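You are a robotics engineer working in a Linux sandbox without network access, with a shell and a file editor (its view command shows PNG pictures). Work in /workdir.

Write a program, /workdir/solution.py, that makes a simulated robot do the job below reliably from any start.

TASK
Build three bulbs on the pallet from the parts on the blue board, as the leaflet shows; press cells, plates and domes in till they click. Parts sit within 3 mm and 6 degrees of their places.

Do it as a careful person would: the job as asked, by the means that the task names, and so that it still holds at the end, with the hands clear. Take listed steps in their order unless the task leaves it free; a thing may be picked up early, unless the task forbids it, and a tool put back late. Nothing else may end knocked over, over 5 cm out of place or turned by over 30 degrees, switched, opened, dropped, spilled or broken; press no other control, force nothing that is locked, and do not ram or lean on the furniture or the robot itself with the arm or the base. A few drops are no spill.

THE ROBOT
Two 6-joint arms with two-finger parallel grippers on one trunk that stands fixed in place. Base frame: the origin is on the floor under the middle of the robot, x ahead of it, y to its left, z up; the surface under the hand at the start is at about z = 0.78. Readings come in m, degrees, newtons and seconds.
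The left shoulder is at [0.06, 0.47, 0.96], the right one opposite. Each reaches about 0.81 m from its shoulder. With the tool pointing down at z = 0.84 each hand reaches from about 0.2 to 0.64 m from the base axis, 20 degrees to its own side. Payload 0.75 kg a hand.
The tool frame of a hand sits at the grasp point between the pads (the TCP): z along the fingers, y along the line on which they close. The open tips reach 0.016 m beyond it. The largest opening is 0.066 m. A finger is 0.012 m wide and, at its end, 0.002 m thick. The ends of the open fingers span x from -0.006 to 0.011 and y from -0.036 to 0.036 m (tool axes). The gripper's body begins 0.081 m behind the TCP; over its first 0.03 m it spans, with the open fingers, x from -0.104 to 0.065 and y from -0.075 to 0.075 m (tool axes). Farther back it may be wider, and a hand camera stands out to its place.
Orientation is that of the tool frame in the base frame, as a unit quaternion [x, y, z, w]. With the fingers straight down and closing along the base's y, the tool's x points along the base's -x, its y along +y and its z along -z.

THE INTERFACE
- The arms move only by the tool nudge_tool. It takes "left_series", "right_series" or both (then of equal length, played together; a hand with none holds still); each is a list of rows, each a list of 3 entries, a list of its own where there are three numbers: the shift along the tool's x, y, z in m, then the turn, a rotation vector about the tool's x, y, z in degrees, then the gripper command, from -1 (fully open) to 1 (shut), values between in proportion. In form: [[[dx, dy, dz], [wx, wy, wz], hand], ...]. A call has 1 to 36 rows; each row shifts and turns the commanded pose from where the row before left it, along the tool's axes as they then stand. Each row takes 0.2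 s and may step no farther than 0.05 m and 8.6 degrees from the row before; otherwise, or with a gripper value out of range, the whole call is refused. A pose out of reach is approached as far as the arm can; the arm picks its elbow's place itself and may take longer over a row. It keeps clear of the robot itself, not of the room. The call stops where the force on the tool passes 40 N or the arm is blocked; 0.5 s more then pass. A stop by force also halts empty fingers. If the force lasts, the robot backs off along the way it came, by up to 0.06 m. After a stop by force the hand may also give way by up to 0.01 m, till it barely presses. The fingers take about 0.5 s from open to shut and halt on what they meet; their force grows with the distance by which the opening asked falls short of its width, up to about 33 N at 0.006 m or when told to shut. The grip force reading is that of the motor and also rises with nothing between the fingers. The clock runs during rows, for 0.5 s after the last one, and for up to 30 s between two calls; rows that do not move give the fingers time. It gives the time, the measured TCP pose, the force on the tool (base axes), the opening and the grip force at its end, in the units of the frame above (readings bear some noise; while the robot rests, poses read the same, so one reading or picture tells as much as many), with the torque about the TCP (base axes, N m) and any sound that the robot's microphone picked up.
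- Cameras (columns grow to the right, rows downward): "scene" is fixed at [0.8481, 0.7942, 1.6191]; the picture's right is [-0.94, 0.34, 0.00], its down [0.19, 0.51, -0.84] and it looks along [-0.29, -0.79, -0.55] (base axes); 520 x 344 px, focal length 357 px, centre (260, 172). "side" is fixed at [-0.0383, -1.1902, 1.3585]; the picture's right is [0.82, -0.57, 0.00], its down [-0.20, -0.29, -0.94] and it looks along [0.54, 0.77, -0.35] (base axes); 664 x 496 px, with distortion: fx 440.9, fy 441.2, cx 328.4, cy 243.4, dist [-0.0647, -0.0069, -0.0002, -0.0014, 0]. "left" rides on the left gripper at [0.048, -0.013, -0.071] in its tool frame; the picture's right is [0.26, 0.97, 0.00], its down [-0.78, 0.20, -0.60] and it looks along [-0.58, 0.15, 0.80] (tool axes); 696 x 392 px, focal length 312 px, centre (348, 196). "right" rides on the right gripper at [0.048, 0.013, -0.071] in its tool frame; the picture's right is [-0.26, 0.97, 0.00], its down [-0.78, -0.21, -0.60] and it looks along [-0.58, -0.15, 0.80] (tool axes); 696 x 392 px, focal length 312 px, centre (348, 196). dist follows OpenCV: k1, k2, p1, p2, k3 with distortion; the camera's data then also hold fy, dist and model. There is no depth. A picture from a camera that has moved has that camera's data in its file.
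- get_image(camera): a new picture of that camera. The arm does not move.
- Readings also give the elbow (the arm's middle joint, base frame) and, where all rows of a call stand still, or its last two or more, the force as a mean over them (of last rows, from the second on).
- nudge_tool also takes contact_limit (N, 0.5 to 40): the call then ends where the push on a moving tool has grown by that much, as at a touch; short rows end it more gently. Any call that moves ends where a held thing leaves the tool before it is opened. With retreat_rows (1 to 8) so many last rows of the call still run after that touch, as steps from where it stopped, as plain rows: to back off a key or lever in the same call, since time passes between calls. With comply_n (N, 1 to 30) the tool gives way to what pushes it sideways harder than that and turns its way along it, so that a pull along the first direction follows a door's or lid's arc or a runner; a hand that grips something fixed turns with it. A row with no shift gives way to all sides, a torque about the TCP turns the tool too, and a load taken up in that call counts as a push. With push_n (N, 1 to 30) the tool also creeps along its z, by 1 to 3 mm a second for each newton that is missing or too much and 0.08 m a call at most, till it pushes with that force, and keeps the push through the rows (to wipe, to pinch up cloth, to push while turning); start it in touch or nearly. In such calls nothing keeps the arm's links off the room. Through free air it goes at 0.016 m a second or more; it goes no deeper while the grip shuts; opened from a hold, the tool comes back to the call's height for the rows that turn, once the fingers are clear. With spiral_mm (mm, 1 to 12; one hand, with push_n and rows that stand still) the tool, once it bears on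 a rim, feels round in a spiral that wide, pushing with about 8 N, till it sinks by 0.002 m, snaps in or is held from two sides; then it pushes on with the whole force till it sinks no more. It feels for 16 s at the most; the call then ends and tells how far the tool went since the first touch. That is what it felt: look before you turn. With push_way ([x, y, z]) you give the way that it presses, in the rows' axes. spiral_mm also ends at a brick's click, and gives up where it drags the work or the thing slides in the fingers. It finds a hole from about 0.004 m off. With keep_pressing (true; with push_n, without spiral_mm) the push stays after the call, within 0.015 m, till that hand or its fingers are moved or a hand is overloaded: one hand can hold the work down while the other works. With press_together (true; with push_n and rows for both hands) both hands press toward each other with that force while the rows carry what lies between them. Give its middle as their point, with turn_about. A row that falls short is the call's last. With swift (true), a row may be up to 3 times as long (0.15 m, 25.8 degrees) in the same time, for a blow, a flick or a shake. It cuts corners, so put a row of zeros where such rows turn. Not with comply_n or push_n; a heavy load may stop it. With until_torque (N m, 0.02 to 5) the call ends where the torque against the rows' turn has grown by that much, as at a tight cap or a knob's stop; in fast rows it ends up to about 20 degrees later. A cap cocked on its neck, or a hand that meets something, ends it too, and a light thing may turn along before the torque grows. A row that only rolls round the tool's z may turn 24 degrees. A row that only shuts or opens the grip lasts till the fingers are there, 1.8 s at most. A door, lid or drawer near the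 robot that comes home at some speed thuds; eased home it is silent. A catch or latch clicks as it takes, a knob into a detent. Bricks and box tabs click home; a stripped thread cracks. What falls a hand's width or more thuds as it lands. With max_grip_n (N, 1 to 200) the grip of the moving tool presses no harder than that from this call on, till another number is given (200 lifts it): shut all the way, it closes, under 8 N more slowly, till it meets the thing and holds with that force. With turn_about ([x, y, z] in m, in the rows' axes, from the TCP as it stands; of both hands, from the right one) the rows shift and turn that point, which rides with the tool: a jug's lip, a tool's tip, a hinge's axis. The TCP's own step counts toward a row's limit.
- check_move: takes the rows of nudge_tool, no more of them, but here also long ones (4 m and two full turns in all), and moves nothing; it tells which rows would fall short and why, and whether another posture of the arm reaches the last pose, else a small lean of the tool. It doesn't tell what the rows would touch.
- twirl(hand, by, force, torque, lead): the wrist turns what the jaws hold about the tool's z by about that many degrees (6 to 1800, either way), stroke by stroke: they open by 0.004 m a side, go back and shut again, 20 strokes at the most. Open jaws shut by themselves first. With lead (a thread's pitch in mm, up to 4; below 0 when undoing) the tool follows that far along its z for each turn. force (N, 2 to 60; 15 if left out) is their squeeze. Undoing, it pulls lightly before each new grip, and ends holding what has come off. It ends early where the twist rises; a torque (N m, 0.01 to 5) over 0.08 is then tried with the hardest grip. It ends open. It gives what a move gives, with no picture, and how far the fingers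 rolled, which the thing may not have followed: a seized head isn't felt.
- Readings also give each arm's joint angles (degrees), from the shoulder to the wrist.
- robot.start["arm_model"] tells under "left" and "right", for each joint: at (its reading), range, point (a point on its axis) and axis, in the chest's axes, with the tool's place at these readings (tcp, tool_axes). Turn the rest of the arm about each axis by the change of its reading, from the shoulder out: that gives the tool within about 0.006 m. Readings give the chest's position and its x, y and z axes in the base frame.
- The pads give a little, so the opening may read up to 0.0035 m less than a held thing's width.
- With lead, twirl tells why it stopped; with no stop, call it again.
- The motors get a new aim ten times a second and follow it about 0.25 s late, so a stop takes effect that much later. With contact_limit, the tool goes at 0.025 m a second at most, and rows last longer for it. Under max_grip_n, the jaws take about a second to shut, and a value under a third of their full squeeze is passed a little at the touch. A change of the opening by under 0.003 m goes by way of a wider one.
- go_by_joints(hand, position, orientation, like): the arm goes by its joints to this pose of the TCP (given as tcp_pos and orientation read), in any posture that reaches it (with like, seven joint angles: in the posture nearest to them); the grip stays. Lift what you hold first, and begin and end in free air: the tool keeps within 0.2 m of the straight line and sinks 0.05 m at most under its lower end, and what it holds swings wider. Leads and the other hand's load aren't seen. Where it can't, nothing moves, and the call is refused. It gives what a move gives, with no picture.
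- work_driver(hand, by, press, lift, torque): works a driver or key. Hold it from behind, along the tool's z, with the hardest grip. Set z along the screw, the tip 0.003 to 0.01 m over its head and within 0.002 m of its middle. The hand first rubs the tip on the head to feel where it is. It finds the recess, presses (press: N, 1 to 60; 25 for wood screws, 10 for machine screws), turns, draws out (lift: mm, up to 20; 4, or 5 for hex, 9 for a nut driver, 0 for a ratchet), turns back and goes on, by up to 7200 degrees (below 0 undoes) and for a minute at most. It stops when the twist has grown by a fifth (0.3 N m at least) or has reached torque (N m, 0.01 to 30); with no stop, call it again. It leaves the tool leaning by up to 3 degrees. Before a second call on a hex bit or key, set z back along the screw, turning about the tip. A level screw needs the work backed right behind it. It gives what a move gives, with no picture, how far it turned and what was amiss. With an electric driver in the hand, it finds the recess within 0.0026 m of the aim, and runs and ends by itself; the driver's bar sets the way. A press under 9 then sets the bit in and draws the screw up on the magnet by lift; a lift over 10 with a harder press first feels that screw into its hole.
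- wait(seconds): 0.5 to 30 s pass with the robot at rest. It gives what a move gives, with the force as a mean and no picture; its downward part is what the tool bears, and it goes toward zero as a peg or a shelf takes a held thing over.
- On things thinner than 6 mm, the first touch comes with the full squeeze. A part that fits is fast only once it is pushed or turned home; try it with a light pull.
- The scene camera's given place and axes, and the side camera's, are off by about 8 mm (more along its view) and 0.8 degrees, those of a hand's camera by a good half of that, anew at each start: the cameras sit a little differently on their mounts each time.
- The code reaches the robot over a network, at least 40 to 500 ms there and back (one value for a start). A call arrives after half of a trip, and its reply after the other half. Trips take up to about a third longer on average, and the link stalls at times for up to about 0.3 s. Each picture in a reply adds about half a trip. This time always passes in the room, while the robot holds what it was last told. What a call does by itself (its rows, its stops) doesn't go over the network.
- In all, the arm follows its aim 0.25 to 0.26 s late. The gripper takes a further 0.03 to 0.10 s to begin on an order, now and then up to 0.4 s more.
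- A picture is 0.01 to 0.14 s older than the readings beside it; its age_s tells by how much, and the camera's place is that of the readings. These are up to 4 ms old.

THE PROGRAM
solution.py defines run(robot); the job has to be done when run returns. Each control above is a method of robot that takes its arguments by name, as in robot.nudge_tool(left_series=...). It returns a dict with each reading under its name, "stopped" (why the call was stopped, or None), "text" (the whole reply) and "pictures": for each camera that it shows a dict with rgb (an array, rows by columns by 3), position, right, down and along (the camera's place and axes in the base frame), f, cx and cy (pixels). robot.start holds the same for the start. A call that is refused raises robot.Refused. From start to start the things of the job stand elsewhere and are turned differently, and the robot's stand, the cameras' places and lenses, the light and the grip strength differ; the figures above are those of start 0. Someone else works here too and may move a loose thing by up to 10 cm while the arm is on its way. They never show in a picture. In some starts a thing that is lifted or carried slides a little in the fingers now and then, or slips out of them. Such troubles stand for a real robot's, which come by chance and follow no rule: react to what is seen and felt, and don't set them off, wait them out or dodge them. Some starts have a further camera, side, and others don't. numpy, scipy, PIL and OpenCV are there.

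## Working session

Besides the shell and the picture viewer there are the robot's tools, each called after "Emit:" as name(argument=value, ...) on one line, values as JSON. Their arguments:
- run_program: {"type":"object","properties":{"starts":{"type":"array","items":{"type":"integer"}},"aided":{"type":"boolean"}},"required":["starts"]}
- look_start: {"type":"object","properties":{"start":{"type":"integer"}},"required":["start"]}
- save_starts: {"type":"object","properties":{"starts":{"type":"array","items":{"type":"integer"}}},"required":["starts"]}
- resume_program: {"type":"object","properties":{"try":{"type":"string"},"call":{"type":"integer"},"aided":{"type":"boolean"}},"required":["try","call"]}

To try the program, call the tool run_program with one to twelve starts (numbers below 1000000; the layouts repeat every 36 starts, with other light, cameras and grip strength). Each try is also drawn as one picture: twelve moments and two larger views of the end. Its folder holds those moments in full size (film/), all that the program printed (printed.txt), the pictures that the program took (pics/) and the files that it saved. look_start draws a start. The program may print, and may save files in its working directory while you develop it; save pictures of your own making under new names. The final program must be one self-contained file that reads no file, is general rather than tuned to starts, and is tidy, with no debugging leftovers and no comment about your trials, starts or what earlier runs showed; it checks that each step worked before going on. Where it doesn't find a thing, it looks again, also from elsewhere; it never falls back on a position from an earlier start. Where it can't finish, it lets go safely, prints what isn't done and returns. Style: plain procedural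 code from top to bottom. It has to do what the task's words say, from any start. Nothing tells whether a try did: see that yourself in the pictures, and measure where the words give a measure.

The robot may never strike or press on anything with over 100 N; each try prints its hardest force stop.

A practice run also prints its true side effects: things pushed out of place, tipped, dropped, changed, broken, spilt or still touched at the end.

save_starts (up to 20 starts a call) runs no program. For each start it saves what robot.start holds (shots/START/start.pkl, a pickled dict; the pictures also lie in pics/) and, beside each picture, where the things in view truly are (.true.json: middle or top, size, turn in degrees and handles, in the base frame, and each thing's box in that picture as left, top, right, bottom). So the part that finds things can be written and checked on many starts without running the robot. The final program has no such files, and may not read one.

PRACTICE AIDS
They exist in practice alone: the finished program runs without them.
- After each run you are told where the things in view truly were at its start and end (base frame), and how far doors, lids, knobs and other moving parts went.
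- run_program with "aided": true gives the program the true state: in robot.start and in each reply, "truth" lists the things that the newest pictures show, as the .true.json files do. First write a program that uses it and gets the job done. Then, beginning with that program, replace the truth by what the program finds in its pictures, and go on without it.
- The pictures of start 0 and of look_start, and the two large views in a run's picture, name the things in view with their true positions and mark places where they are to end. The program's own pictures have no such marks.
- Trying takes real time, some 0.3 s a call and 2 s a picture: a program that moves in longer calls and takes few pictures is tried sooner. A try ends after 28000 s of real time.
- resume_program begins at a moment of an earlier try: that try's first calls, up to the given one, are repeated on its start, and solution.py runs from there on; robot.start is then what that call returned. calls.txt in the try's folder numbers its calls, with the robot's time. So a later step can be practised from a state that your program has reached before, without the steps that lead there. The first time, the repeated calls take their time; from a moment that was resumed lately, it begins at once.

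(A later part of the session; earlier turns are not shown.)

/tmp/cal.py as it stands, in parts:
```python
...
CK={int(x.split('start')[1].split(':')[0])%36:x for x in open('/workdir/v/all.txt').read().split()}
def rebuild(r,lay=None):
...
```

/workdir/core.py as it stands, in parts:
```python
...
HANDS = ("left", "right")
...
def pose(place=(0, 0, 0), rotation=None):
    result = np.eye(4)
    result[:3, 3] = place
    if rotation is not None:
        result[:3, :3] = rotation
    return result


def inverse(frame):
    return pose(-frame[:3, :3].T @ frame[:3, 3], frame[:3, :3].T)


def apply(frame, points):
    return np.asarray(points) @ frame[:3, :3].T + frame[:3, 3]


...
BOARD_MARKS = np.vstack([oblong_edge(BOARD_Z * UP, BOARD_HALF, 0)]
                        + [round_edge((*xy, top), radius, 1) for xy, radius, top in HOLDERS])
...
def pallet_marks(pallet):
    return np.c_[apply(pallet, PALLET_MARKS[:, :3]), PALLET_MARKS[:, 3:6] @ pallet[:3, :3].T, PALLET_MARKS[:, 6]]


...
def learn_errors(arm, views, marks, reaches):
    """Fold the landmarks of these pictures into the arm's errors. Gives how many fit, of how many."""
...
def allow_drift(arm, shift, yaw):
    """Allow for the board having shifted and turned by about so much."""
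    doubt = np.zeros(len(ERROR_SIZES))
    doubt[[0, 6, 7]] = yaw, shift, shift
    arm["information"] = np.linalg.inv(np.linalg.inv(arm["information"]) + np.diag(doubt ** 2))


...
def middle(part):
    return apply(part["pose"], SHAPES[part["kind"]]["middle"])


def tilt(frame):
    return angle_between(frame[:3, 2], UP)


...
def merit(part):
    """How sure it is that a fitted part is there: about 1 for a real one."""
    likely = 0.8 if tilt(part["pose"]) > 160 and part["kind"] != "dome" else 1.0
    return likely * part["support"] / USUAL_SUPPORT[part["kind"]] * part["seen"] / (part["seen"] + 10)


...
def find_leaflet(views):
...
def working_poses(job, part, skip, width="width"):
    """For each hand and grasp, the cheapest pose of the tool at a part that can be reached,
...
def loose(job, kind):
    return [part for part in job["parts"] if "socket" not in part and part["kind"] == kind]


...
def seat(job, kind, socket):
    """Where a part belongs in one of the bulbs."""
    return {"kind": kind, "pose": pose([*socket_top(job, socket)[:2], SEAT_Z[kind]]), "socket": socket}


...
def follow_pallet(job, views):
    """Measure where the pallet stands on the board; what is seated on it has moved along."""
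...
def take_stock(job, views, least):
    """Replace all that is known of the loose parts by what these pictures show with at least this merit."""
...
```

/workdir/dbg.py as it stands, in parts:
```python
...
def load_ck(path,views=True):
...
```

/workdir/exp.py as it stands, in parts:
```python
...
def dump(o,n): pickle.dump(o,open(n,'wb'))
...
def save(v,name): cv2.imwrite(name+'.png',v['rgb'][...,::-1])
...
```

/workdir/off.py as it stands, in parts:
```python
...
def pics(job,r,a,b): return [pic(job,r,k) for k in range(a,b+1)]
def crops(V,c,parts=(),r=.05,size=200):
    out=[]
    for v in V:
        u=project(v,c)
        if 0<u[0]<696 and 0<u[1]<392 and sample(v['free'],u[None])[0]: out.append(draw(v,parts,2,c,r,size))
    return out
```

View /workdir/v/a.png

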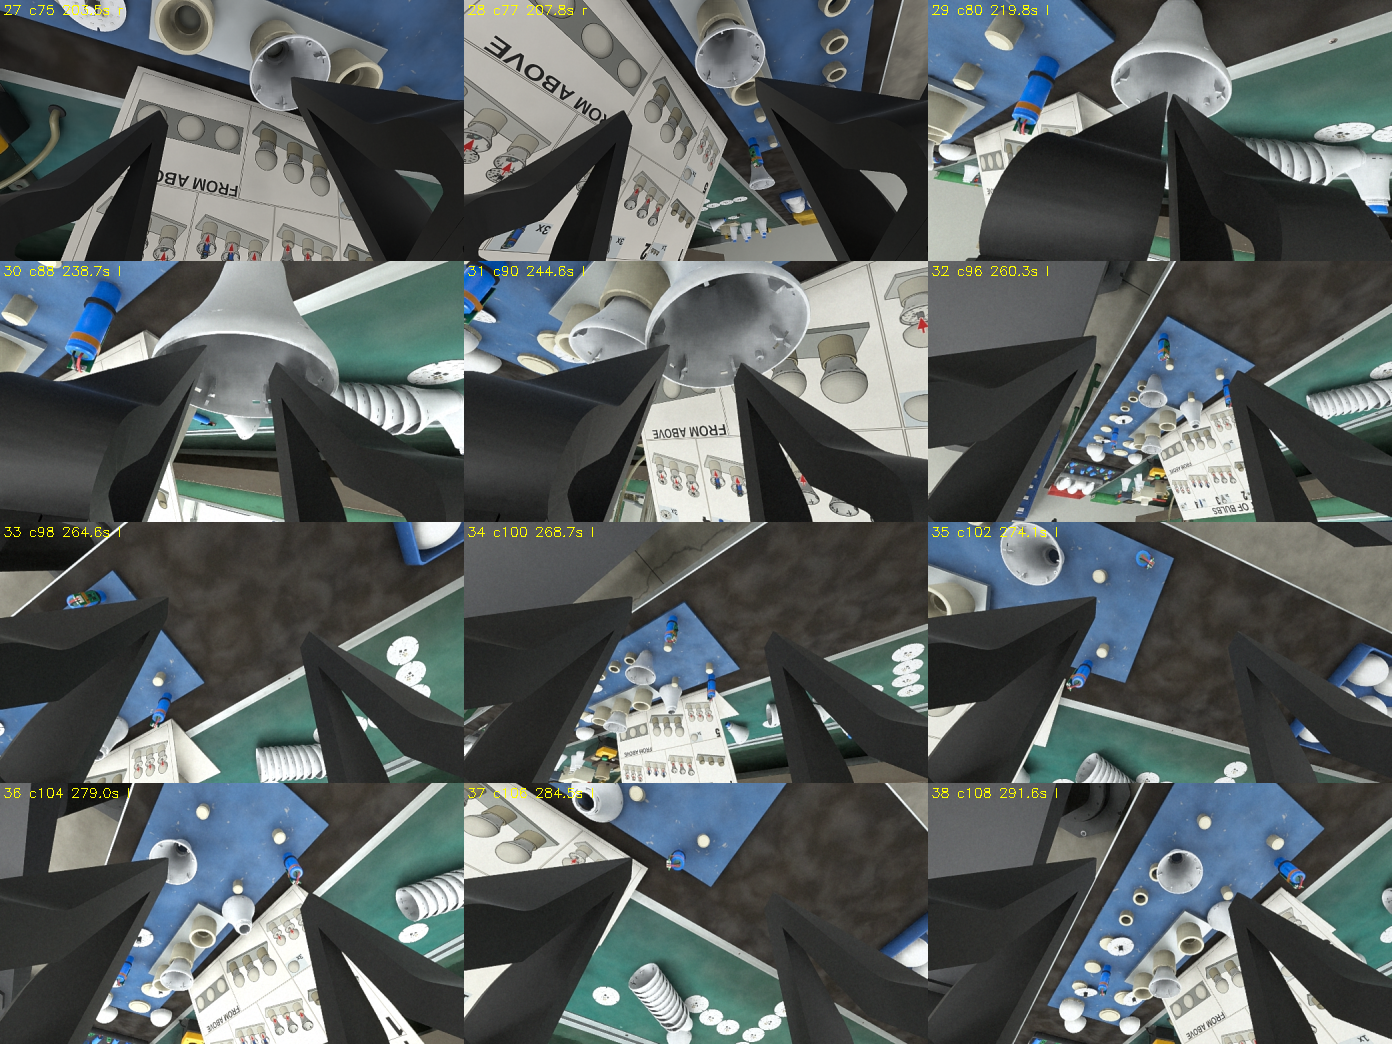

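```bash
cd /workdir; cat /tmp/cal.py; cat off.py; grep -n "^def \|^[A-Z_]* = " solution.py | sed -n '1,200p' | cut -c1-150 | sed -n '60,150p'
```

```text
import sys; sys.path.insert(0,'/workdir')
from off import *
import core,copy
CK={int(x.split('start')[1].split(':')[0])%36:x for x in open('/workdir/v/all.txt').read().split()}
def rebuild(r,lay=None):
    s=int(r.split('start')[1]);a,n=CK[lay or s%36].split(':');job=dbg.load_ck('/workdir/runs/%s/ck_%s.pkl'%(a,n),False);dbg.upgrade(job)
    F=sorted(glob.glob('/workdir/runs/%s/pics/*.png'%r),key=lambda f:int(os.path.basename(f).split('_')[0]));F=[f for f in F if int(os.path.basename(f).split('_')[0])>0][:22]
    allv=[]
    for h in HANDS:
        arm=job[h];arm['mount']=arm['read_mount'];V=[]
        G=[f for f in F if f.endswith(h+'.png')]
        for f in G:
            pic=json.load(open(f[:-4]+'.json'));pic['rgb']=np.array(Image.open(f).convert('RGB'))
            v=make_view(pic,None);v.update(hand=h,width=.033 if f==G[-1] else .066,read=picture_pose(pic)@inverse(arm['read_mount']));V.append(v)
        ok=calibrate(arm,V);arm['board']=board_colour(V)
        for v in V: add_colours(v,arm['board'])
        fit=[];
        for v in V:
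            spots,pixels,ways=finger_edges(v,arm['mount'],v['width']);e,found=seek_edges(-smooth(v).max(2),np.ones((392,696),np.uint8),pixels,ways,2,20)
            fit.append(found*(abs(((pixels-e)*ways).sum(1))<.7))
        fit=np.array(fit);seg=[fit[:,a:b].mean() for a,b in ((0,10),(10,40),(40,70),(70,80),(80,110),(110,140))]
        print(r,h,len(V),ok,'mount',step_between(arm['read_mount'],arm['mount'])*[1000,1000,1000,1,1,1],'fit',np.round(np.array(seg)*100).astype(int),'last',int(100*fit[-1].mean()),'err',arm['errors'][:6],arm['errors'][11:14]*1000,flush=True)
        allv+=V
    return job,allv
def one(r): rebuild(r)
if __name__=='__main__':
    from multiprocessing import Pool
    cv2.setNumThreads(1);Pool(2).map(one,sys.argv[1:])
"""offline helpers: rebuild views from a run's pictures"""
import sys,pickle,glob,os,json
os.chdir('/workdir/v');sys.path.insert(0,'/workdir')
import dbg,core,geo
from core import *
from PIL import Image
np.set_printoptions(precision=1,suppress=True,linewidth=170,floatmode='fixed')
def rundir(r): return glob.glob('/workdir/runs/%s'%r)[0]
def ck(r,n):
    job=dbg.load_ck('%s/ck_%d.pkl'%(rundir(r),n));dbg.upgrade(job);return job
def view_of(job,r,num,width=.066):
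    f=glob.glob('%s/pics/%03d_*.png'%(rundir(r),num))[0];hand=f[:-4].split('_')[-1];arm=job[hand]
    pic=json.load(open(f[:-4]+'.json'));pic['rgb']=np.array(Image.open(f).convert('RGB'))
    v=make_view(pic,None);v.update(hand=hand,width=width,read=picture_pose(pic)@inverse(arm['read_mount']))
    v.update(frame=camera_pose(arm,v),free=free_of_fingers(v,arm['mount'],width));add_colours(v,arm['board']);return v
def draw(v,parts,s=3,crop=None,r=.055,size=400):
    im=cv2.resize(v['rgb'],None,fx=s,fy=s,interpolation=cv2.INTER_CUBIC)
    for p in parts:
        P,_=outline(p['kind'],apply(inverse(p['pose']),v['frame'][:3,3]))
        for u in (project(v,apply(p['pose'],P))+.5)*s-.5: cv2.circle(im,tuple(int(round(a)) for a in u),max(1,s-1),(255,0,0),-1)
    if crop is not None:
        u=project(v,crop)*s;R=int(r*v['f']/((crop-v['frame'][:3,3])@v['frame'][:3,2])*s)
        im=cv2.resize(cv2.getRectSubPix(im,(2*R,2*R),(float(u[0]),float(u[1]))),(size,size),interpolation=cv2.INTER_AREA)
    return im
def pic(job,r,k,width=.066):
    """k-th picture (1-based) of a run"""
    f=sorted(glob.glob('%s/pics/*.png'%rundir(r)),key=lambda f:int(os.path.basename(f).split('_')[0]))
    f=[g for g in f if int(os.path.basename(g).split('_')[0])>0]
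    return view_of(job,r,int(os.path.basename(f[k-1]).split('_')[0]),width)
def pics(job,r,a,b): return [pic(job,r,k) for k in range(a,b+1)]
def crops(V,c,parts=(),r=.05,size=200):
    out=[]
    for v in V:
        u=project(v,c)
        if 0<u[0]<696 and 0<u[1]<392 and sample(v['free'],u[None])[0]: out.append(draw(v,parts,2,c,r,size))
    return out
303:def follow(job, hand, path, free=True):
319:def move(job, hand, *targets, pace):
327:def miss_at(job, hand, target, point):
333:def advance(job, hand, target, point, way, distance, free=True):
350:def settle(job, hand, target, point, way, within, tries, free=True):
372:def bear_down(job, hand, target, point, force):
382:def set_grip(job, hand, grip, **options):
388:NO_EVIDENCE = np.zeros(0), np.zeros(0, bool), np.zeros((0, 6))
391:def picture_pose(picture):
396:def make_view(picture, frame):
401:def project(view, points, frame=None):
408:def sample(image, pixels):
417:def smooth(view, sigma=0.7):
421:def fill_hull(mask, pixels, value=1):
425:def free_of_fingers(view, mount, width):
435:def image_normals(view, points, tangents, outwards, frame=None):
444:def seek_edges(image, free, pixels, normals, reach, least, channel=None):
462:def slopes(function, sizes):
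469:def trust(misses, reach):
475:def blueness(view):
480:def on_board(points, margin=0.0):
484:def find_board(views):
513:def finger_edges(view, mount, width):
525:def calibrate_mount(arm, views):
554:def oblong_edge(centre, half, channel):
564:def round_edge(centre, radius, sense):
568:BOARD_MARKS = np.vstack([oblong_edge(BOARD_Z * UP, BOARD_HALF, 0)]
570:PALLET_MARKS = np.vstack([oblong_edge((PALLET_X, 0, PALLET_Z), PALLET_HALF, 1)]
575:def pallet_marks(pallet):
579:def camera_pose(arm, view, errors=None):
583:def camera_slopes(arm, view):
589:def landmark_image(view, rough):
599:def landmark_misses(view, marks, reach):
616:def landmark_evidence(arm, view, marks, reach):
629:def learn_errors(arm, views, marks, reaches):
642:def allow_drift(arm, shift, yaw):
649:def snapshot(job, hand):
659:def calibrate(arm, views):
675:def new_arm(start, hand):
687:KINDS = ("housing", "cell", "plate", "dome")
690:PROFILES = {
698:MARKS = {
704:OFF_COLOUR = {"housing": [], "cell": [(19.5, 26), (51.5, 59.3)], "plate": [(1.55, 16)], "dome": []}
705:COLOUR = {"housing": "white", "cell": "blue", "plate": "white", "dome": "white"}
706:DOME_CENTRE = 0.008 * UP
708:BORE = ((0.011, 0.042, 0.058, 0.0649, 0.065), (0.0125, 0.02, 0.026, 0.026, 0.031))
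709:CONTRAST = {"white": 0.27, "blue": 0.6}
711:GLARE = {"white": 0.4, "blue": 0.0}
713:USUAL_SUPPORT = {"housing": 0.78, "cell": 0.62, "plate": 0.88, "dome": 0.86}
716:def build_shape(kind):
728:SHAPES = {kind: build_shape(kind) for kind in KINDS}
731:def revolved(pairs, ways):
736:def outline(kind, eye):
762:def covered(shape, points, eye, behind):
770:def surface(kind, count=16):
775:def gap_to_part(part, points):
790:def middle(part):
794:def tilt(frame):
800:def board_colour(views):
809:def add_colours(view, board):
819:def seen_outline(kind, place, view):
826:def edge_evidence(kind, place, pivot, view, reach):
842:def fit_part(kind, guess, views, reaches, sizes=(0.01, 0.01, 0.01, 15, 15, 15), pivot=None):
861:def views_of(views, place, radius=0.03):
871:WORK_AREA = ((-0.16, 0.29), (-0.55, 0.56))
875:SIGNS = [("housing", (0.852, 0.86), (0.026, 0.033), [(0, 0.821, 1)]),
883:def colour_share(views, masks, points):
893:def likely_spots(views, masks, heights, radii):
906:def flipped(frame, about):
910:def merit(part):
916:def is_resting(part):
924:def capacitor_share(part, views):
932:def slid_into_place(kind, guess, views, span):
949:def face_circuit_board(part, views):
958:def ground(points):
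964:def laid_to_rest(part):
976:def best_fit(kind, spot, ways, views):
994:def overlap(one, other):
1002:def is_vacant(job, spot, parts):
1008:def find_parts(job, views, wanted, known):
1027:def apart(parts, known):
1041:def leaflet_pose(x, y, yaw):
1046:def gap_to_box(points, low, high):
1051:def gap_to_leaflet(leaflet, points):
1055:def contrast_across(views, points, outwards):
1065:def find_leaflet(views):
1081:def box_points(low, high, step):
1088:GRIPPER_BODY = np.vstack([box_points((-0.03, -0.075, -0.1), (0.03, 0.075, -0.055), 0.02),
1092:FINGER = np.vstack([(1 - share) * corners[:4] + share * corners[4:] for share in np.linspace(0, 1, 7)
1095:FURNITURE = np.array([((-0.16, -9, 0), (9, 9, MAT_Z)),
1100:SLAB = ((-9, -0.6, 0), (0.195, 0.6, 0.84))
```

```bash
cd /workdir && sed -n 690,1130p solution.py
```

```text
PROFILES = {
    "housing": [(11.8, 0), (11.9, 8.3), (15.4, 8.5), (16.9, 20), (18.3, 27), (19.7, 33), (21.5, 39.5), (23.7, 46),
                (26.4, 52.5), (29.45, 59), (31.95, 64.5), (33.05, 67.5), (33.45, 71.9)],
    "cell": [(8.8, 1.1), (9.1, 1.7), (9.1, 20.6), (11, 20.7), (11, 24.7), (9.1, 24.8), (9.1, 64.7), (8.3, 65.5)],
    "plate": [(29.85, 0.4), (29.85, 1.4), (5.3, 1.6), (5.3, 15)],
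    "dome": [(30, 0), (30, 3.4), (32.9, 3.5), (33.1, 8.2), (32.4, 14.1), (30.4, 20), (27.4, 25.9), (23.3, 30.8),
             (18.2, 34.8), (12.6, 38), (6.4, 39.9), (1, 40.6)]}
# Further edges on them: radius, height, the way in which the part's colour fades, the way they face.
MARKS = {
    "housing": [(33.45, 71.9, 1, 0, 0, 1), (31.45, 71.9, -1, 0, 0, 1), (10, 0, -1, 0, 0, -1)],
    "cell": [(11, 20.7, 0, 1, 1, 0), (9.1, 24.8, 1, -1, 1, 0), (9.2, 52.2, 0, 1, 1, 0), (9.2, 58.6, 0, -1, 1, 0)],
    "plate": [(5.3, 1.6, -1, 1, 1, 0)],
    "dome": []}
# The heights at which a part's outline has another colour than the part.
OFF_COLOUR = {"housing": [], "cell": [(19.5, 26), (51.5, 59.3)], "plate": [(1.55, 16)], "dome": []}
COLOUR = {"housing": "white", "cell": "blue", "plate": "white", "dome": "white"}
DOME_CENTRE = 0.008 * UP
# The inside of a housing: heights, and the radii there.
BORE = ((0.011, 0.042, 0.058, 0.0649, 0.065), (0.0125, 0.02, 0.026, 0.026, 0.031))
CONTRAST = {"white": 0.27, "blue": 0.6}
# By how many pixels a bright thing's blurred outline lies outside the true one.
GLARE = {"white": 0.4, "blue": 0.0}
# The share of a part's outline that lies on edges in good pictures.
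USUAL_SUPPORT = {"housing": 0.78, "cell": 0.62, "plate": 0.88, "dome": 0.86}


def build_shape(kind):
    corners = np.array([(0, PROFILES[kind][0][1])] + PROFILES[kind] + [(0, PROFILES[kind][-1][1])], float) / 1000
    spans = np.diff(corners, axis=0)
    normals = unit(spans[:, ::-1] * [1, -1])
    sides = [np.r_[start + share * span, normal] for start, span, normal in zip(corners, spans, normals)
             for count in [int(span[1] / 0.0025)] for share in (np.arange(count) + 0.5) / max(count, 1)]
    return {"corners": corners[1:-1], "normals": normals, "sides": np.array(sides), "height": corners[-1, 1],
            "radius": corners[:, 0].max(), "middle": UP * corners[-1, 1] / 2,
            "discs": np.r_[corners[1:-1], np.array(sides)[:, :2]],
            "marks": np.array(MARKS[kind], float).reshape(-1, 6) * [0.001, 0.001, 1, 1, 1, 1]}


SHAPES = {kind: build_shape(kind) for kind in KINDS}


def revolved(pairs, ways):
    """Points or directions from their (outward, upward) parts and level outward ways."""
    return pairs[..., :1] * ways + pairs[..., 1:2] * UP


def outline(kind, eye):
    """The edges of a part as seen from a point in its own frame: points on them, and there
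    the normals of the planes through edge and eye, on the side where the part's colour fades."""
    shape = SHAPES[kind]
    ways = spokes(60 if shape["radius"] > 0.02 else 28)
    rings = revolved(shape["corners"][:, None], ways)
    below, above = [revolved(normals[:, None], ways) for normals in (shape["normals"][:-1], shape["normals"][1:])]
    under, over = [((eye - rings) * faces).sum(-1, keepdims=True) for faces in (below, above)]
    turning = (under * over < 0)[..., 0]
    sides = shape["sides"]
    cosines = (sides[:, 0] - sides[:, 3] / sides[:, 2] * (eye[2] - sides[:, 1])) / (np.hypot(*eye[:2]) + 1e-9)
    sides, swing = sides[abs(cosines) < 1], np.arccos(cosines[abs(cosines) < 1])
    angles = np.arctan2(eye[1], eye[0]) + np.r_[swing, -swing]
    sides, grazed = np.r_[sides, sides], np.stack([np.cos(angles), np.sin(angles), 0 * angles], -1)
    points = np.r_[rings[turning], revolved(sides[:, :2], grazed)]
    planes = np.r_[(abs(over) * below + abs(under) * above)[turning], revolved(sides[:, 2:], grazed)]
    keep = ~covered(shape, points, eye, behind=True)
    for low, high in OFF_COLOUR[kind]:
        keep &= (points[:, 2] < low / 1000) | (points[:, 2] > high / 1000)
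    marks, fading, facing = [revolved(shape["marks"][:, None, k:k + 2], ways).reshape(-1, 3) for k in (0, 2, 4)]
    across = unit(np.cross(eye - marks, np.cross(UP, marks)))
    across *= np.sign((across * fading).sum(1, keepdims=True))
    shown = ((unit(eye - marks) * facing).sum(1) > 0.15) & ~covered(shape, marks, eye, behind=False)
    return np.r_[points[keep], marks[shown]], np.r_[unit(planes[keep]), across[shown]]


def covered(shape, points, eye, behind):
    """Which lines of sight pass through the body before these points, or also behind them."""
    rays = eye - points
    shares = (shape["discs"][:, 1] - points[:, 2:]) / np.where(abs(rays[:, 2:]) < 1e-6, 1e-6, rays[:, 2:])
    radii = np.hypot(points[:, :1] + shares * rays[:, :1], points[:, 1:2] + shares * rays[:, 1:2])
    return ((radii < shape["discs"][:, 0] - 0.0003) & (behind | (shares > 1e-3)) & (shares < 1)).any(1)


def surface(kind, count=16):
    """Points all over a part, in its own frame."""
    return revolved(SHAPES[kind]["discs"][:, None], spokes(count)).reshape(-1, 3)


def gap_to_part(part, points):
    """About how far points are from a part; below zero inside it."""
    local = apply(inverse(part["pose"]), points)
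    out, up = np.hypot(local[..., 0], local[..., 1]), local[..., 2]
    radii, heights = SHAPES[part["kind"]]["corners"].T
    beside = out - np.interp(up, heights, radii)
    gap = np.maximum(beside, np.maximum(-up, up - heights[-1]))
    if part["kind"] in ("plate", "dome"):
        over = up - np.interp(out, radii[:0:-1], heights[:0:-1])
        gap = np.where(over > 0, np.minimum(gap, np.maximum(over, beside + radii.min() - radii.max())), gap)
    if part["kind"] == "housing":
        gap = np.maximum(gap, np.minimum(np.interp(up, *BORE) - out, up - BORE[0][0]))
    return gap


def middle(part):
    return apply(part["pose"], SHAPES[part["kind"]]["middle"])


def tilt(frame):
    return angle_between(frame[:3, 2], UP)


# ---------------------------------------------------------------- fitting parts to pictures

def board_colour(views):
    """The colour of the board in one camera: the measure for its other colours."""
    xs, ys = np.meshgrid(np.linspace(-0.11, 0.11, 30), np.linspace(-0.37, 0.37, 90))
    grid = np.stack([xs, ys, np.full_like(xs, BOARD_Z)], -1)
    colours = [sample(view["rgb"], project(view, grid))[sample(view["free"], project(view, grid)) > 0]
               for view in views]
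    return np.median(np.vstack(colours), axis=0)


def add_colours(view, board):
    """Keep how white and how cell-blue a picture is, measured by the board's colour, and the masks
    of what is white, of what is green and of what has one of a cell's colours."""
    red, green, blue = np.moveaxis((smooth(view) / board).astype(np.float32), 2, 0)
    view.update(white=0.25 * red + 0.16 * blue, blue=blue - red)
    is_green = green > 1.2 * np.maximum(red, blue)
    view["masks"] = {"white": (view["white"] > 0.42) & (blue < 0.72 * red), "green": is_green,
                     "blue": ((red < 0.6 * blue) | is_green) & (np.maximum(green, blue) > 0.3)}


def seen_outline(kind, place, view):
    """A part's outline in a picture: points, their planes' normals, pixels, and normals in the picture."""
    points, planes = outline(kind, apply(inverse(place), view["frame"][:3, 3]))
    points, planes = apply(place, points), planes @ place[:3, :3].T
    return points, planes, project(view, points), unit(planes @ view["frame"][:3, :2])


def edge_evidence(kind, place, pivot, view, reach):
    """For each point of a part's outline in a picture: by how many pixels it misses an edge,
    whether there is one, and how the miss grows as the part shifts and turns about the pivot."""
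    frame, free = view["frame"], view["free"]
    points, planes, pixels, normals = seen_outline(kind, place, view)
    depths = (points - frame[:3, 3]) @ frame[:3, 2]
    seen = (sample(free, pixels + 2 * normals) * sample(free, pixels - 2 * normals) > 0) & (depths > 0.03)
    if not seen.any():
        return NO_EVIDENCE
    points, planes, pixels, normals = points[seen], planes[seen], pixels[seen], normals[seen]
    edges, found = seek_edges(view[COLOUR[kind]], free, pixels, normals, reach, 0.15 * CONTRAST[COLOUR[kind]])
    gains = view["f"] / depths[seen] / length(planes @ frame[:3, :2])
    return (((pixels - edges) * normals).sum(1) + GLARE[COLOUR[kind]], found,
            gains[:, None] * np.c_[planes, np.radians(np.cross(points - apply(place, pivot), planes))])


def fit_part(kind, guess, views, reaches, sizes=(0.01, 0.01, 0.01, 15, 15, 15), pivot=None):
    """Move a part from a guess, which is good to about these sizes, onto the edges in the pictures.
    Gives the part, with the number of outline points in view and the share that lie on edges."""
    pivot = SHAPES[kind]["middle"] if pivot is None else pivot
    start = guess @ pose(pivot)
    current, stiffness = start, 1 / np.array(sizes, float) ** 2
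    for reach in reaches:
        place = current @ pose(-pivot)
        evidence = [NO_EVIDENCE] + [edge_evidence(kind, place, pivot, view, reach) for view in views]
        misses, found, jacobian = map(np.concatenate, zip(*evidence))
        weights = found * trust(misses, 1.5 * reach) / max(1.0, reach / 3) ** 2
        normal = np.diag(stiffness) + jacobian.T @ (weights[:, None] * jacobian)
        pull = stiffness * step_between(current, start) - jacobian.T @ (weights * misses)
        current = nudged(current, np.linalg.solve(normal, pull))
    allowed = np.maximum(1.2, 0.0006 * length(jacobian[:, :3]))
    return {"kind": kind, "pose": current @ pose(-pivot), "seen": len(misses),
            "support": float((found * np.exp(-(misses / allowed) ** 2)).sum() / max(len(misses), 1))}


def views_of(views, place, radius=0.03):
    """The pictures that show some of the surroundings of a place, those that show most first."""
    ring = circle(place, radius, 12)
    shown = [sample(view["free"], project(view, ring)).mean() / length(view["frame"][:3, 3] - place)
             for view in views]
    return [views[k] for k in np.argsort(shown)[::-1] if shown[k] > 0.5]


# ---------------------------------------------------------------- finding parts

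WORK_AREA = ((-0.16, 0.29), (-0.55, 0.56))

# How parts show from above: kind, the heights and the two radii of a ring that has the part's colour
# from all sides, and the ways to lie there as (tilt, height of the middle, number of directions).
SIGNS = [("housing", (0.852, 0.86), (0.026, 0.033), [(0, 0.821, 1)]),
         ("cell", (0.792, 0.805, 0.825), (0.0, 0.009),
          [(0, 0.8123, 1), (0, 0.8203, 1), (45, 0.81, 20), (90, 0.793, 20)]),
         ("plate", (0.783, 0.791, 0.799), (0.012, 0.03), [(0, 0.801, 1), (29, 0.806, 8)]),
         ("dome", (0.79, 0.802, 0.815), (0.0, 0.033), [(0, 0.808, 1), (180, 0.806, 1)]),
         ("housing", (0.797, 0.81), (0.0, 0.024), [(75, 0.806, 20), (180, 0.821, 1)])]


def colour_share(views, masks, points):
    """For each point, the share of the pictures that show it in which it lies on the mask."""
    votes, seen = 0.0, 0.0
    for view, mask in zip(views, masks):
        pixels = project(view, points)
        free = sample(view["free"], pixels)
        votes, seen = votes + sample(mask.view(np.uint8), pixels) * free, seen + free
    return votes / (seen + 0.1)


def likely_spots(views, masks, heights, radii):
    """The middles of rings that lie on the masks from all sides, with little of them around."""
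    cell = 0.003
    grid = np.stack(np.meshgrid(*[np.arange(*span, cell) for span in WORK_AREA], heights, indexing="ij"), -1)
    votes = (colour_share(views, masks, grid) ** 2).astype(np.float32)
    distance = cell * np.hypot(*np.mgrid[-16:17, -16:17])
    ring, around = (distance >= radii[0]) & (distance <= radii[1]), abs(distance - radii[1] - 0.007) < 0.005
    strength = cv2.filter2D(votes, -1, ring / ring.sum() - around / around.sum(), borderType=cv2.BORDER_CONSTANT)
    level, strength = strength.argmax(2), strength.max(2)
    peaks = np.argwhere((strength == ndimage.maximum_filter(strength, 7)) & (strength > 0.15))
    return [grid[i, j, level[i, j]] for i, j in sorted(peaks, key=lambda peak: -strength[tuple(peak)])]


def flipped(frame, about):
    return frame @ turned_about(about, [180, 0, 0])


def merit(part):
    """How sure it is that a fitted part is there: about 1 for a real one."""
    likely = 0.8 if tilt(part["pose"]) > 160 and part["kind"] != "dome" else 1.0
    return likely * part["support"] / USUAL_SUPPORT[part["kind"]] * part["seen"] / (part["seen"] + 10)


def is_resting(part):
    """Whether a part is at a height where something bears it. A dome on its crown looks like one that floats."""
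    points = apply(part["pose"], surface(part["kind"]))
    if part["kind"] == "dome":
        return abs(points[:, 2].min() - np.median(ground(points))) < 0.016
    return MAT_Z - 0.007 < points[:, 2].min() < PALLET_Z + 0.012


def capacitor_share(part, views):
    """How much of the place of a plate's capacitor is far darker than the plate."""
    face = apply(part["pose"], circle(0.0014 * UP, 0.02, 16))
    dark = [view["white"] < 0.65 * np.median(sample(view["white"], project(view, face))) for view in views]
    points = apply(part["pose"], np.vstack([circle(UP * height, 0.0045, 8) for height in (0.004, 0.008, 0.012)]))
    return colour_share(views, dark, points).mean()


def slid_into_place(kind, guess, views, span):
    """The guess slid to where the part's colour fades most across its outline, and how much it does."""
    steps = np.arange(-span, span + 0.001, 0.0025)
    shifts = np.stack(np.meshgrid(steps, steps, [0.0]), -1).reshape(-1, 3)
    centre = apply(guess, SHAPES[kind]["middle"])
    fading, count = 0.0, 10.0
    for view in views:
        pixels, normals = [column[::3] for column in seen_outline(kind, guess, view)[2:]]
        pixels = pixels + (project(view, centre + shifts) - project(view, centre))[:, None]
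        inner, outer = pixels - 2.5 * normals, pixels + 2.5 * normals
        free = sample(view["free"], inner) * sample(view["free"], outer)
        fall = sample(view[COLOUR[kind]], inner) - sample(view[COLOUR[kind]], outer)
        fading = fading + (np.clip(fall / CONTRAST[COLOUR[kind]], -0.3, 1) * free).sum(1)
        count = count + free.sum(1)
    return (fading / count).max(), shifted(guess, shifts[np.argmax(fading / count)])


def face_circuit_board(part, views):
    """Spin a cell's frame so that its x points to the green circuit board on its side."""
    masks = [view["masks"]["green"] for view in views]
    board = np.array([(0.0105, y, z) for y in (-0.006, 0, 0.006) for z in (0.032, 0.04, 0.046, 0.06, 0.065, 0.07)])
    frames = [part["pose"] @ pose(rotation=turn([0, 0, spin])) for spin in range(0, 360, 10)]
    green = colour_share(views, masks, np.array([apply(frame, board) for frame in frames])).mean(1)
    part.update(pose=frames[np.argmax(ndimage.uniform_filter1d(green, 5, mode="wrap"))], sided=True)


def ground(points):
    """The height of the mat, the board or the holder under each point."""
    tops = [np.where(length(points[:, :2] - xy) < radius, top, MAT_Z) for xy, radius, top in HOLDERS]
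    return np.max(tops + [np.where(on_board(points), BOARD_Z, MAT_Z)], axis=0)


def laid_to_rest(part):
    """A dome's outline tells only roughly how it leans; it lies as low as the ground under its rim allows."""
    if part["kind"] == "dome":
        centre = apply(part["pose"], DOME_CENTRE)
        rim = revolved(SHAPES["dome"]["corners"][[0, 2], None], spokes(90)).reshape(-1, 3)
        falls = (np.linspace(0, 0.4, 21)[:, None, None] * spokes(36)).reshape(-1, 3)
        axis = UP + falls[np.argmin((ground(centre + rim) - rim[:, 2] + falls @ rim.T).max(1))]
        if angle_between(axis, part["pose"][:3, 2]) < 11:
            part["pose"] = pose(centre, turn_onto(UP, axis)) @ pose(-DOME_CENTRE)
    return part


def best_fit(kind, spot, ways, views):
    """The best fit of a part that stands or lies in one of these ways near a spot."""
    guesses = []
    for lean, height, count in ways:
        frames = [pose([*spot[:2], height], turn([0, 0, yaw]) @ turn([0, lean, 0])) @ pose(-SHAPES[kind]["middle"])
                  for yaw in np.arange(count) * 360 / count]
        slid = [slid_into_place(kind, frame, views[:5], 0.03 if count > 1 else 0.01) for frame in frames]
        guesses += [guess for _, guess in sorted(slid, key=lambda pair: pair[0])[-2:]]
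    parts = [fit_part(kind, guess, views, reaches)
             for guess in guesses for reaches in ((9, 7, 5, 3, 2, 2), (4, 3, 2, 2))]
    part = max(parts, key=lambda part: merit(part) * is_resting(part))
    if kind == "plate" and capacitor_share(part, views) < 0.28:
        part["pose"] = flipped(part["pose"], 0.0009 * UP)
    if kind == "cell":
        face_circuit_board(part, views)
    return laid_to_rest(dict(part, views=views))


def overlap(one, other):
    """Whether two parts would be in the same place."""
    reach = sum(0.006 if part["kind"] == "cell" else 0.02 for part in (one, other))
    ends = [apply(part["pose"], np.linspace(0.3, 1.7, 5)[:, None] * SHAPES[part["kind"]]["middle"])[:, :2]
            for part in (one, other)]
    return length(ends[0][:, None] - ends[1]).min() < reach


def is_vacant(job, spot, parts):
    """Whether neither a fixed thing nor one of these parts stands over a spot."""
    return gaps(dict(job, parts=[]), np.array([[*spot[:2], 0.815]]))[0] > 0 and all(
        length((spot - middle(part))[:2]) > SHAPES[part["kind"]]["radius"] for part in parts)


def find_parts(job, views, wanted, known):
    """The parts that the pictures seem to show beside the known ones, the surest first.
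    The search for a kind ends once the wanted number of them is sure, and goes on longer in a repeated survey."""
    found = []
    for kind, heights, radii, ways in SIGNS:
        masks, tries = [view["masks"][COLOUR[kind]] for view in views], 0
        for spot in likely_spots(views, masks, heights, radii) if wanted[kind] else []:
            sure = apart([part for part in found if merit(part) > 0.85], known)
            if tries == 10 + 15 * job["surveys"] or sum(part["kind"] == kind for part in sure) >= wanted[kind]:
                break
            near = views_of(views, spot)[:8]
            if near and is_vacant(job, spot, sure + known):
                part, tries = best_fit(kind, spot, ways, near), tries + 1
                coloured = colour_share(views, masks, apply(part["pose"], surface(kind))).mean()
                if merit(part) > 0.4 and is_resting(part) and coloured > 0.3:
                    found.append(part)
    return apart(found, known)


def apart(parts, known):
    """Those of the parts that have their place to themselves, or are the surest there."""
    kept = []
    for part in sorted(parts, key=merit, reverse=True):
        if not any(overlap(part, other) for other in kept + known):
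            kept.append(part)
    return kept


# ---------------------------------------------------------------- the leaflet

LEAFLET_HALF, LEAFLET_LEAN = 0.21, 27.0


def leaflet_pose(x, y, yaw):
    """The pose of the middle of the leaflet's foot; z runs up its face and x into it."""
    return pose([x, y, MAT_Z], turn([0, 0, yaw]) @ turn([0, LEAFLET_LEAN, 0]))


def gap_to_box(points, low, high):
    beyond = [np.maximum(low[k] - points[..., k], points[..., k] - high[k]) for k in range(3)]
    return np.maximum(np.maximum(beyond[0], beyond[1]), beyond[2])


def gap_to_leaflet(leaflet, points):
    return gap_to_box(apply(inverse(leaflet), points), (0, -LEAFLET_HALF, -0.1), (0.2, LEAFLET_HALF, 0.3))


def contrast_across(views, points, outwards):
    """How much whiter the pictures are on the inner side of these points than on the outer."""
    total = 0.0
    for view in views:
        inner, outer = [project(view, points + sense * 0.002 * outwards) for sense in (-1, 1)]
        fall = np.clip(sample(view["white"], inner) - sample(view["white"], outer), -0.1, 0.3)
        total = total + (fall * sample(view["free"], inner) * sample(view["free"], outer)).sum(-1)
    return total


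def find_leaflet(views):
    along, up = np.linspace(-LEAFLET_HALF, LEAFLET_HALF, 40), np.linspace(0, 0.2, 20)
    points = np.array([(0, y, 0) for y in along] + [(0, side * LEAFLET_HALF, z) for side in (-1, 1) for z in up])
    outwards = np.array([(-0.7, 0, -0.7)] * 40 + [(0, -1, 0)] * 20 + [(0, 1, 0)] * 20)
    best = np.array([0.16, 0.0, 0.0])
    for reach, count in (((0.05, 0, 8), (41, 1, 21)), ((0, 0.15, 0), (1, 101, 1)), ((0.003, 0.004, 0.5), (7, 7, 5))):
        guesses = best + np.stack(np.meshgrid(*map(np.linspace, -np.array(reach), reach, count)), -1).reshape(-1, 3)
        frames = [leaflet_pose(*guess) for guess in guesses]
        scores = contrast_across(views, np.array([apply(frame, points) for frame in frames]),
                                 np.array([outwards @ frame[:3, :3].T for frame in frames]))
        best = guesses[np.argmax(scores)]
    return leaflet_pose(*best)


# ---------------------------------------------------------------- keeping clear

def box_points(low, high, step):
    """Points on the faces of a box."""
    grid = np.stack(np.meshgrid(*[np.linspace(a, b, int((b - a) / step) + 2) for a, b in zip(low, high)]), -1)
    return grid[((grid == low) | (grid == high)).any(-1)]


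# The gripper in the tool's frame: its carriage, its two cameras and its wrist; and one finger.
GRIPPER_BODY = np.vstack([box_points((-0.03, -0.075, -0.1), (0.03, 0.075, -0.055), 0.02),
                          box_points((0.04, -0.035, -0.095), (0.065, 0.035, -0.065), 0.02),
                          box_points((-0.108, -0.03, -0.135), (-0.055, 0.03, -0.085), 0.02),
                          box_points((-0.035, -0.04, -0.24), (0.035, 0.04, -0.12), 0.035)])
FINGER = np.vstack([(1 - share) * corners[:4] + share * corners[4:] for share in np.linspace(0, 1, 7)
                    for corners in (FINGER_WEDGE, (FINGER_WEDGE + FINGER_WEDGE[[2, 3, 1, 0, 6, 7, 5, 4]]) / 2)])
# The table, the board, and what stands behind and beside the work: the belt's things, the press, the trays.
FURNITURE = np.array([((-0.16, -9, 0), (9, 9, MAT_Z)),
                      ((-BOARD_HALF[0], -BOARD_HALF[1], 0), (*BOARD_HALF, BOARD_Z)),
                      ((0.315, -9, 0), (9, 9, 0.9)), ((0.22, -9, 0), (9, -0.22, 0.87)), ((0.29, -9, 0), (9, -0.1, 9)),
                      ((-0.16, -9, 0), (9, -0.57, 0.85)), ((-0.16, 0.62, 0), (9, 9, 0.87))])
# The slab that the robot's arms stand on, in the robot's frame.
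SLAB = ((-9, -0.6, 0), (0.195, 0.6, 0.84))


def gripper_points(width):
    finger = FINGER + [0, width / 2, 0]
    return np.vstack([GRIPPER_BODY, finger, finger * [1, -1, 1]])


def socket_top(job, socket):
    return apply(job["pallet"], SOCKETS[socket])


def gaps(job, points, skip=(), furniture=FURNITURE):
    """About how far each point is from the nearest thing, the parts to be skipped aside."""
    gap = np.min([gap_to_box(points, *box) for box in furniture] + [
        gap_to_leaflet(job["leaflet"], points), gap_to_box(apply(inverse(job["left"]["base"]), points), *SLAB)], axis=0)
    low = points[..., 2] < 0.96
    if low.any():
        spots = points[low]
        bounds = spots.min(0) - 0.09, spots.max(0) + 0.09
        near = [gap[low], gap_to_box(apply(inverse(job["pallet"]), spots) - [PALLET_X, 0, 0],
                                     (-PALLET_HALF[0], -PALLET_HALF[1], 0), (*PALLET_HALF, PALLET_Z))]
        posts = HOLDERS + [(top[:2], SOCKET_RADII[0], top[2]) for top in apply(job["pallet"], SOCKETS)]
        near += [np.maximum(np.hypot(spots[:, 0] - x, spots[:, 1] - y) - radius, spots[:, 2] - top)
                 for (x, y), radius, top in posts
                 if bounds[0][0] < x < bounds[1][0] and bounds[0][1] < y < bounds[1][1]]
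        near += [gap_to_part(part, spots) for part in job["parts"]
                 if not any(part is other for other in skip) and gap_to_box(middle(part), *bounds) < 0]
        gap[low] = np.min(near, axis=0)
    return gap
```

```bash
cd /workdir && cat > /tmp/e.py <<'EOF'
import sys; sys.path.insert(0,'/tmp')
from cal import *
import time
r='052_start280'
job,allv=rebuild(r)
job['leaflet']=find_leaflet(allv)
job['parts']=[];job['pallet']=np.eye(4);job['failed']=[];job['surveys']=1
V=pics(job,r,65,90)
for v in V:
    arm=job[v['hand']]; v['clear']=v['free']
    allow_drift(arm,0.0003,0.03);learn_errors(arm,[v],np.r_[BOARD_MARKS,pallet_marks(job['pallet'])],(6,4,2))
job['parts']=[dict(seat(job,'housing',s),home=True) for s in (0,1)]
follow_pallet(job,V)
t=time.time();take_stock(job,V,0.4);print(time.time()-t)
for p in job['parts']:
    print(p['kind'],p.get('socket'),middle(p)*1000,apply(inverse(job['left']['base']),middle(p))*1000,int(tilt(p['pose'])),p['pose'][:3,2]*100,round(merit(p),2) if 'support' in p else '')
print('leaflet',job['leaflet'][:3,3]*1000)
for p in job['parts']: p['views']=[]
j={k:v for k,v in job.items() if k!='robot'}
pickle.dump((j,V),open('/tmp/j280.pkl','wb'))
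for p in loose(job,'housing'):
    print({k:round(v[0],1) for k,v in working_poses(job,p,[p]).items()})
    ims=crops(V,middle(p),[p],r=.07,size=230)[:18]; ims+=[0*ims[0]]*(-len(ims)%6)
    Image.fromarray(np.vstack([np.hstack(ims[i:i+6]) for i in range(0,len(ims),6)])).save('/workdir/v/b.png')
EOF
time python3 /tmp/e.py
```

```text
Traceback (most recent call last):
  File "/tmp/e.py", line 5, in <module>
    job,allv=rebuild(r)
             ~~~~~~~^^^
  File "/tmp/cal.py", line 6, in rebuild
    s=int(r.split('start')[1]);a,n=CK[lay or s%36].split(':');job=dbg.load_ck('/workdir/runs/%s/ck_%s.pkl'%(a,n),False);dbg.upgrade(job)
                                   ~~^^^^^^^^^^^^^
KeyError: 28

real	0m1.839s
user	0m1.130s
sys	0m0.149s
```

```bash
cd /workdir && cat v/all.txt | tr '\n' ' '; python3 - <<'EOF'
import sys; sys.path.insert(0,'/tmp')
from cal import *
for k,x in sorted(CK.items()):
    a,n=x.split(':');job=dbg.load_ck('/workdir/runs/%s/ck_%s.pkl'%(a,n),False)
    print(k,(inverse(job['left']['base'])[:2,3]*1000).round(),end='; ')
EOF
```

```text
034_start111:48 034_start112:48 034_start115:48 034_start116:48 034_start120:48 034_start130:48 034_start132:48 035_start145:48 035_start146:48 035_start148:48 035_start149:48 035_start150:48 035_start170:48 035_start171:48 035_start173:48 035_start175:48 035_start177:48 035_start178:48 037_start181:48 037_start190:55 037_start193:48 037_start195:48 037_start196:48 037_start197:48 037_start198:48 037_start199:56 037_start200:48 037_start201:49 037_start203:55 041_start212:54 041_start205:48 1 [365.0 -50.0]; 2 [ 350.0 -140.0]; 3 [375.0 -50.0]; 4 [ 355.0 -165.0]; 5 [375.0 -70.0]; 6 [ 375.0 -130.0]; 7 [470.0 -70.0]; 8 [450.0 -40.0]; 10 [ 370.0 -230.0]; 12 [ 400.0 -145.0]; 13 [ 385.0 -190.0]; 15 [ 380.0 -240.0]; 16 [ 420.0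 -195.0]; 17 [ 430.0 -110.0]; 18 [ 375.0 -130.0]; 19 [ 375.0 -135.0]; 20 [370.0 -90.0]; 21 [345.0 -15.0]; 22 [350.0 -70.0]; 23 [385.0 -65.0]; 24 [ 375.0 -125.0]; 25 [ 395.0 -160.0]; 26 [ 370.0 -120.0]; 27 [ 470.0 -150.0]; 29 [ 470.0 -150.0]; 31 [ 420.0 -160.0]; 32 [ 480.0 -240.0]; 33 [ 465.0 -250.0]; 34 [385.0 -50.0]; 
```

```bash
cd /workdir && python3 - <<'EOF'
s=open('/tmp/cal.py').read()
s=s.replace("def rebuild(r,lay=None):","def rebuild(r,lay=None,board=None):").replace("    allv=[]\n","    allv=[]\n    if board:\n        for h in HANDS: job[h]['base']=inverse(pose([*board,0]))\n")
open('/tmp/cal.py','w').write(s)
s=open('/tmp/e.py').read().replace("rebuild(r)","rebuild(r,8,(.425,-.05))")
open('/tmp/e.py','w').write(s)
EOF
time python3 /tmp/e.py
```

```text
052_start280 left 11 True mount [ 1.7 -1.6  0.5  0.4 -0.5  0.3] fit [91 85 79 55 68 46] last 69 err [-0.0 -0.5  0.4 -0.3  1.6  0.7] [-1.0  0.0  1.4]
052_start280 right 11 True mount [ 4.6  4.4 -5.7 -0.1 -0.0  0.3] fit [74 65 49 54 67 79] last 77 err [ 0.2 -0.4 -0.0 -0.6 -1.9  0.6] [-0.9 -0.5  1.7]
30.65476131439209
housing 0 [ 57.9  95.0 848.9] [482.9  45.0 848.9] 0 [  0.0   0.0 100.0] 
housing 1 [ 58.0  -0.0 848.9] [483.0 -50.0 848.9] 0 [  0.0   0.0 100.0] 
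housing None [ 171.9 -133.8  803.1] [ 596.9 -183.8  803.1] 63 [89.1  3.3 45.2] 0.41
cell None [ -36.8 -116.0  821.3] [ 388.2 -166.0  821.3] 0 [ -0.3   0.2 100.0] 1.1
cell None [102.8 302.8 821.4] [527.8 252.8 821.4] 0 [ -0.3  -0.6 100.0] 1.08
cell None [-101.8  336.9  821.5] [323.2 286.9 821.5] 0 [  0.6  -0.7 100.0] 1.04
plate None [-41.0 -27.5 802.4] [384.0 -77.5 802.4] 15 [25.2  7.1 96.5] 0.96
plate None [ -44.8 -241.2  802.7] [ 380.2 -291.2  802.7] 15 [ 20.0 -16.9  96.5] 0.95
plate None [  80.4 -188.8  804.9] [ 505.4 -238.8  804.9] 20 [25.5 24.4 93.6] 0.95
dome None [ -14.1 -427.7  801.4] [ 410.9 -477.7  801.4] 0 [  0.0   0.0 100.0] 1.09
dome None [ 141.8 -333.9  805.9] [ 566.8 -383.9  805.9] 9 [15.8  0.0 98.7] 1.09
dome None [ -55.1 -327.9  816.2] [ 369.9 -377.9  816.2] 0 [  0.0   0.0 100.0] 0.99
leaflet [147.5  61.3 780.0]
{}
real	0m47.109s
user	0m42.908s
sys	0m0.508s
```

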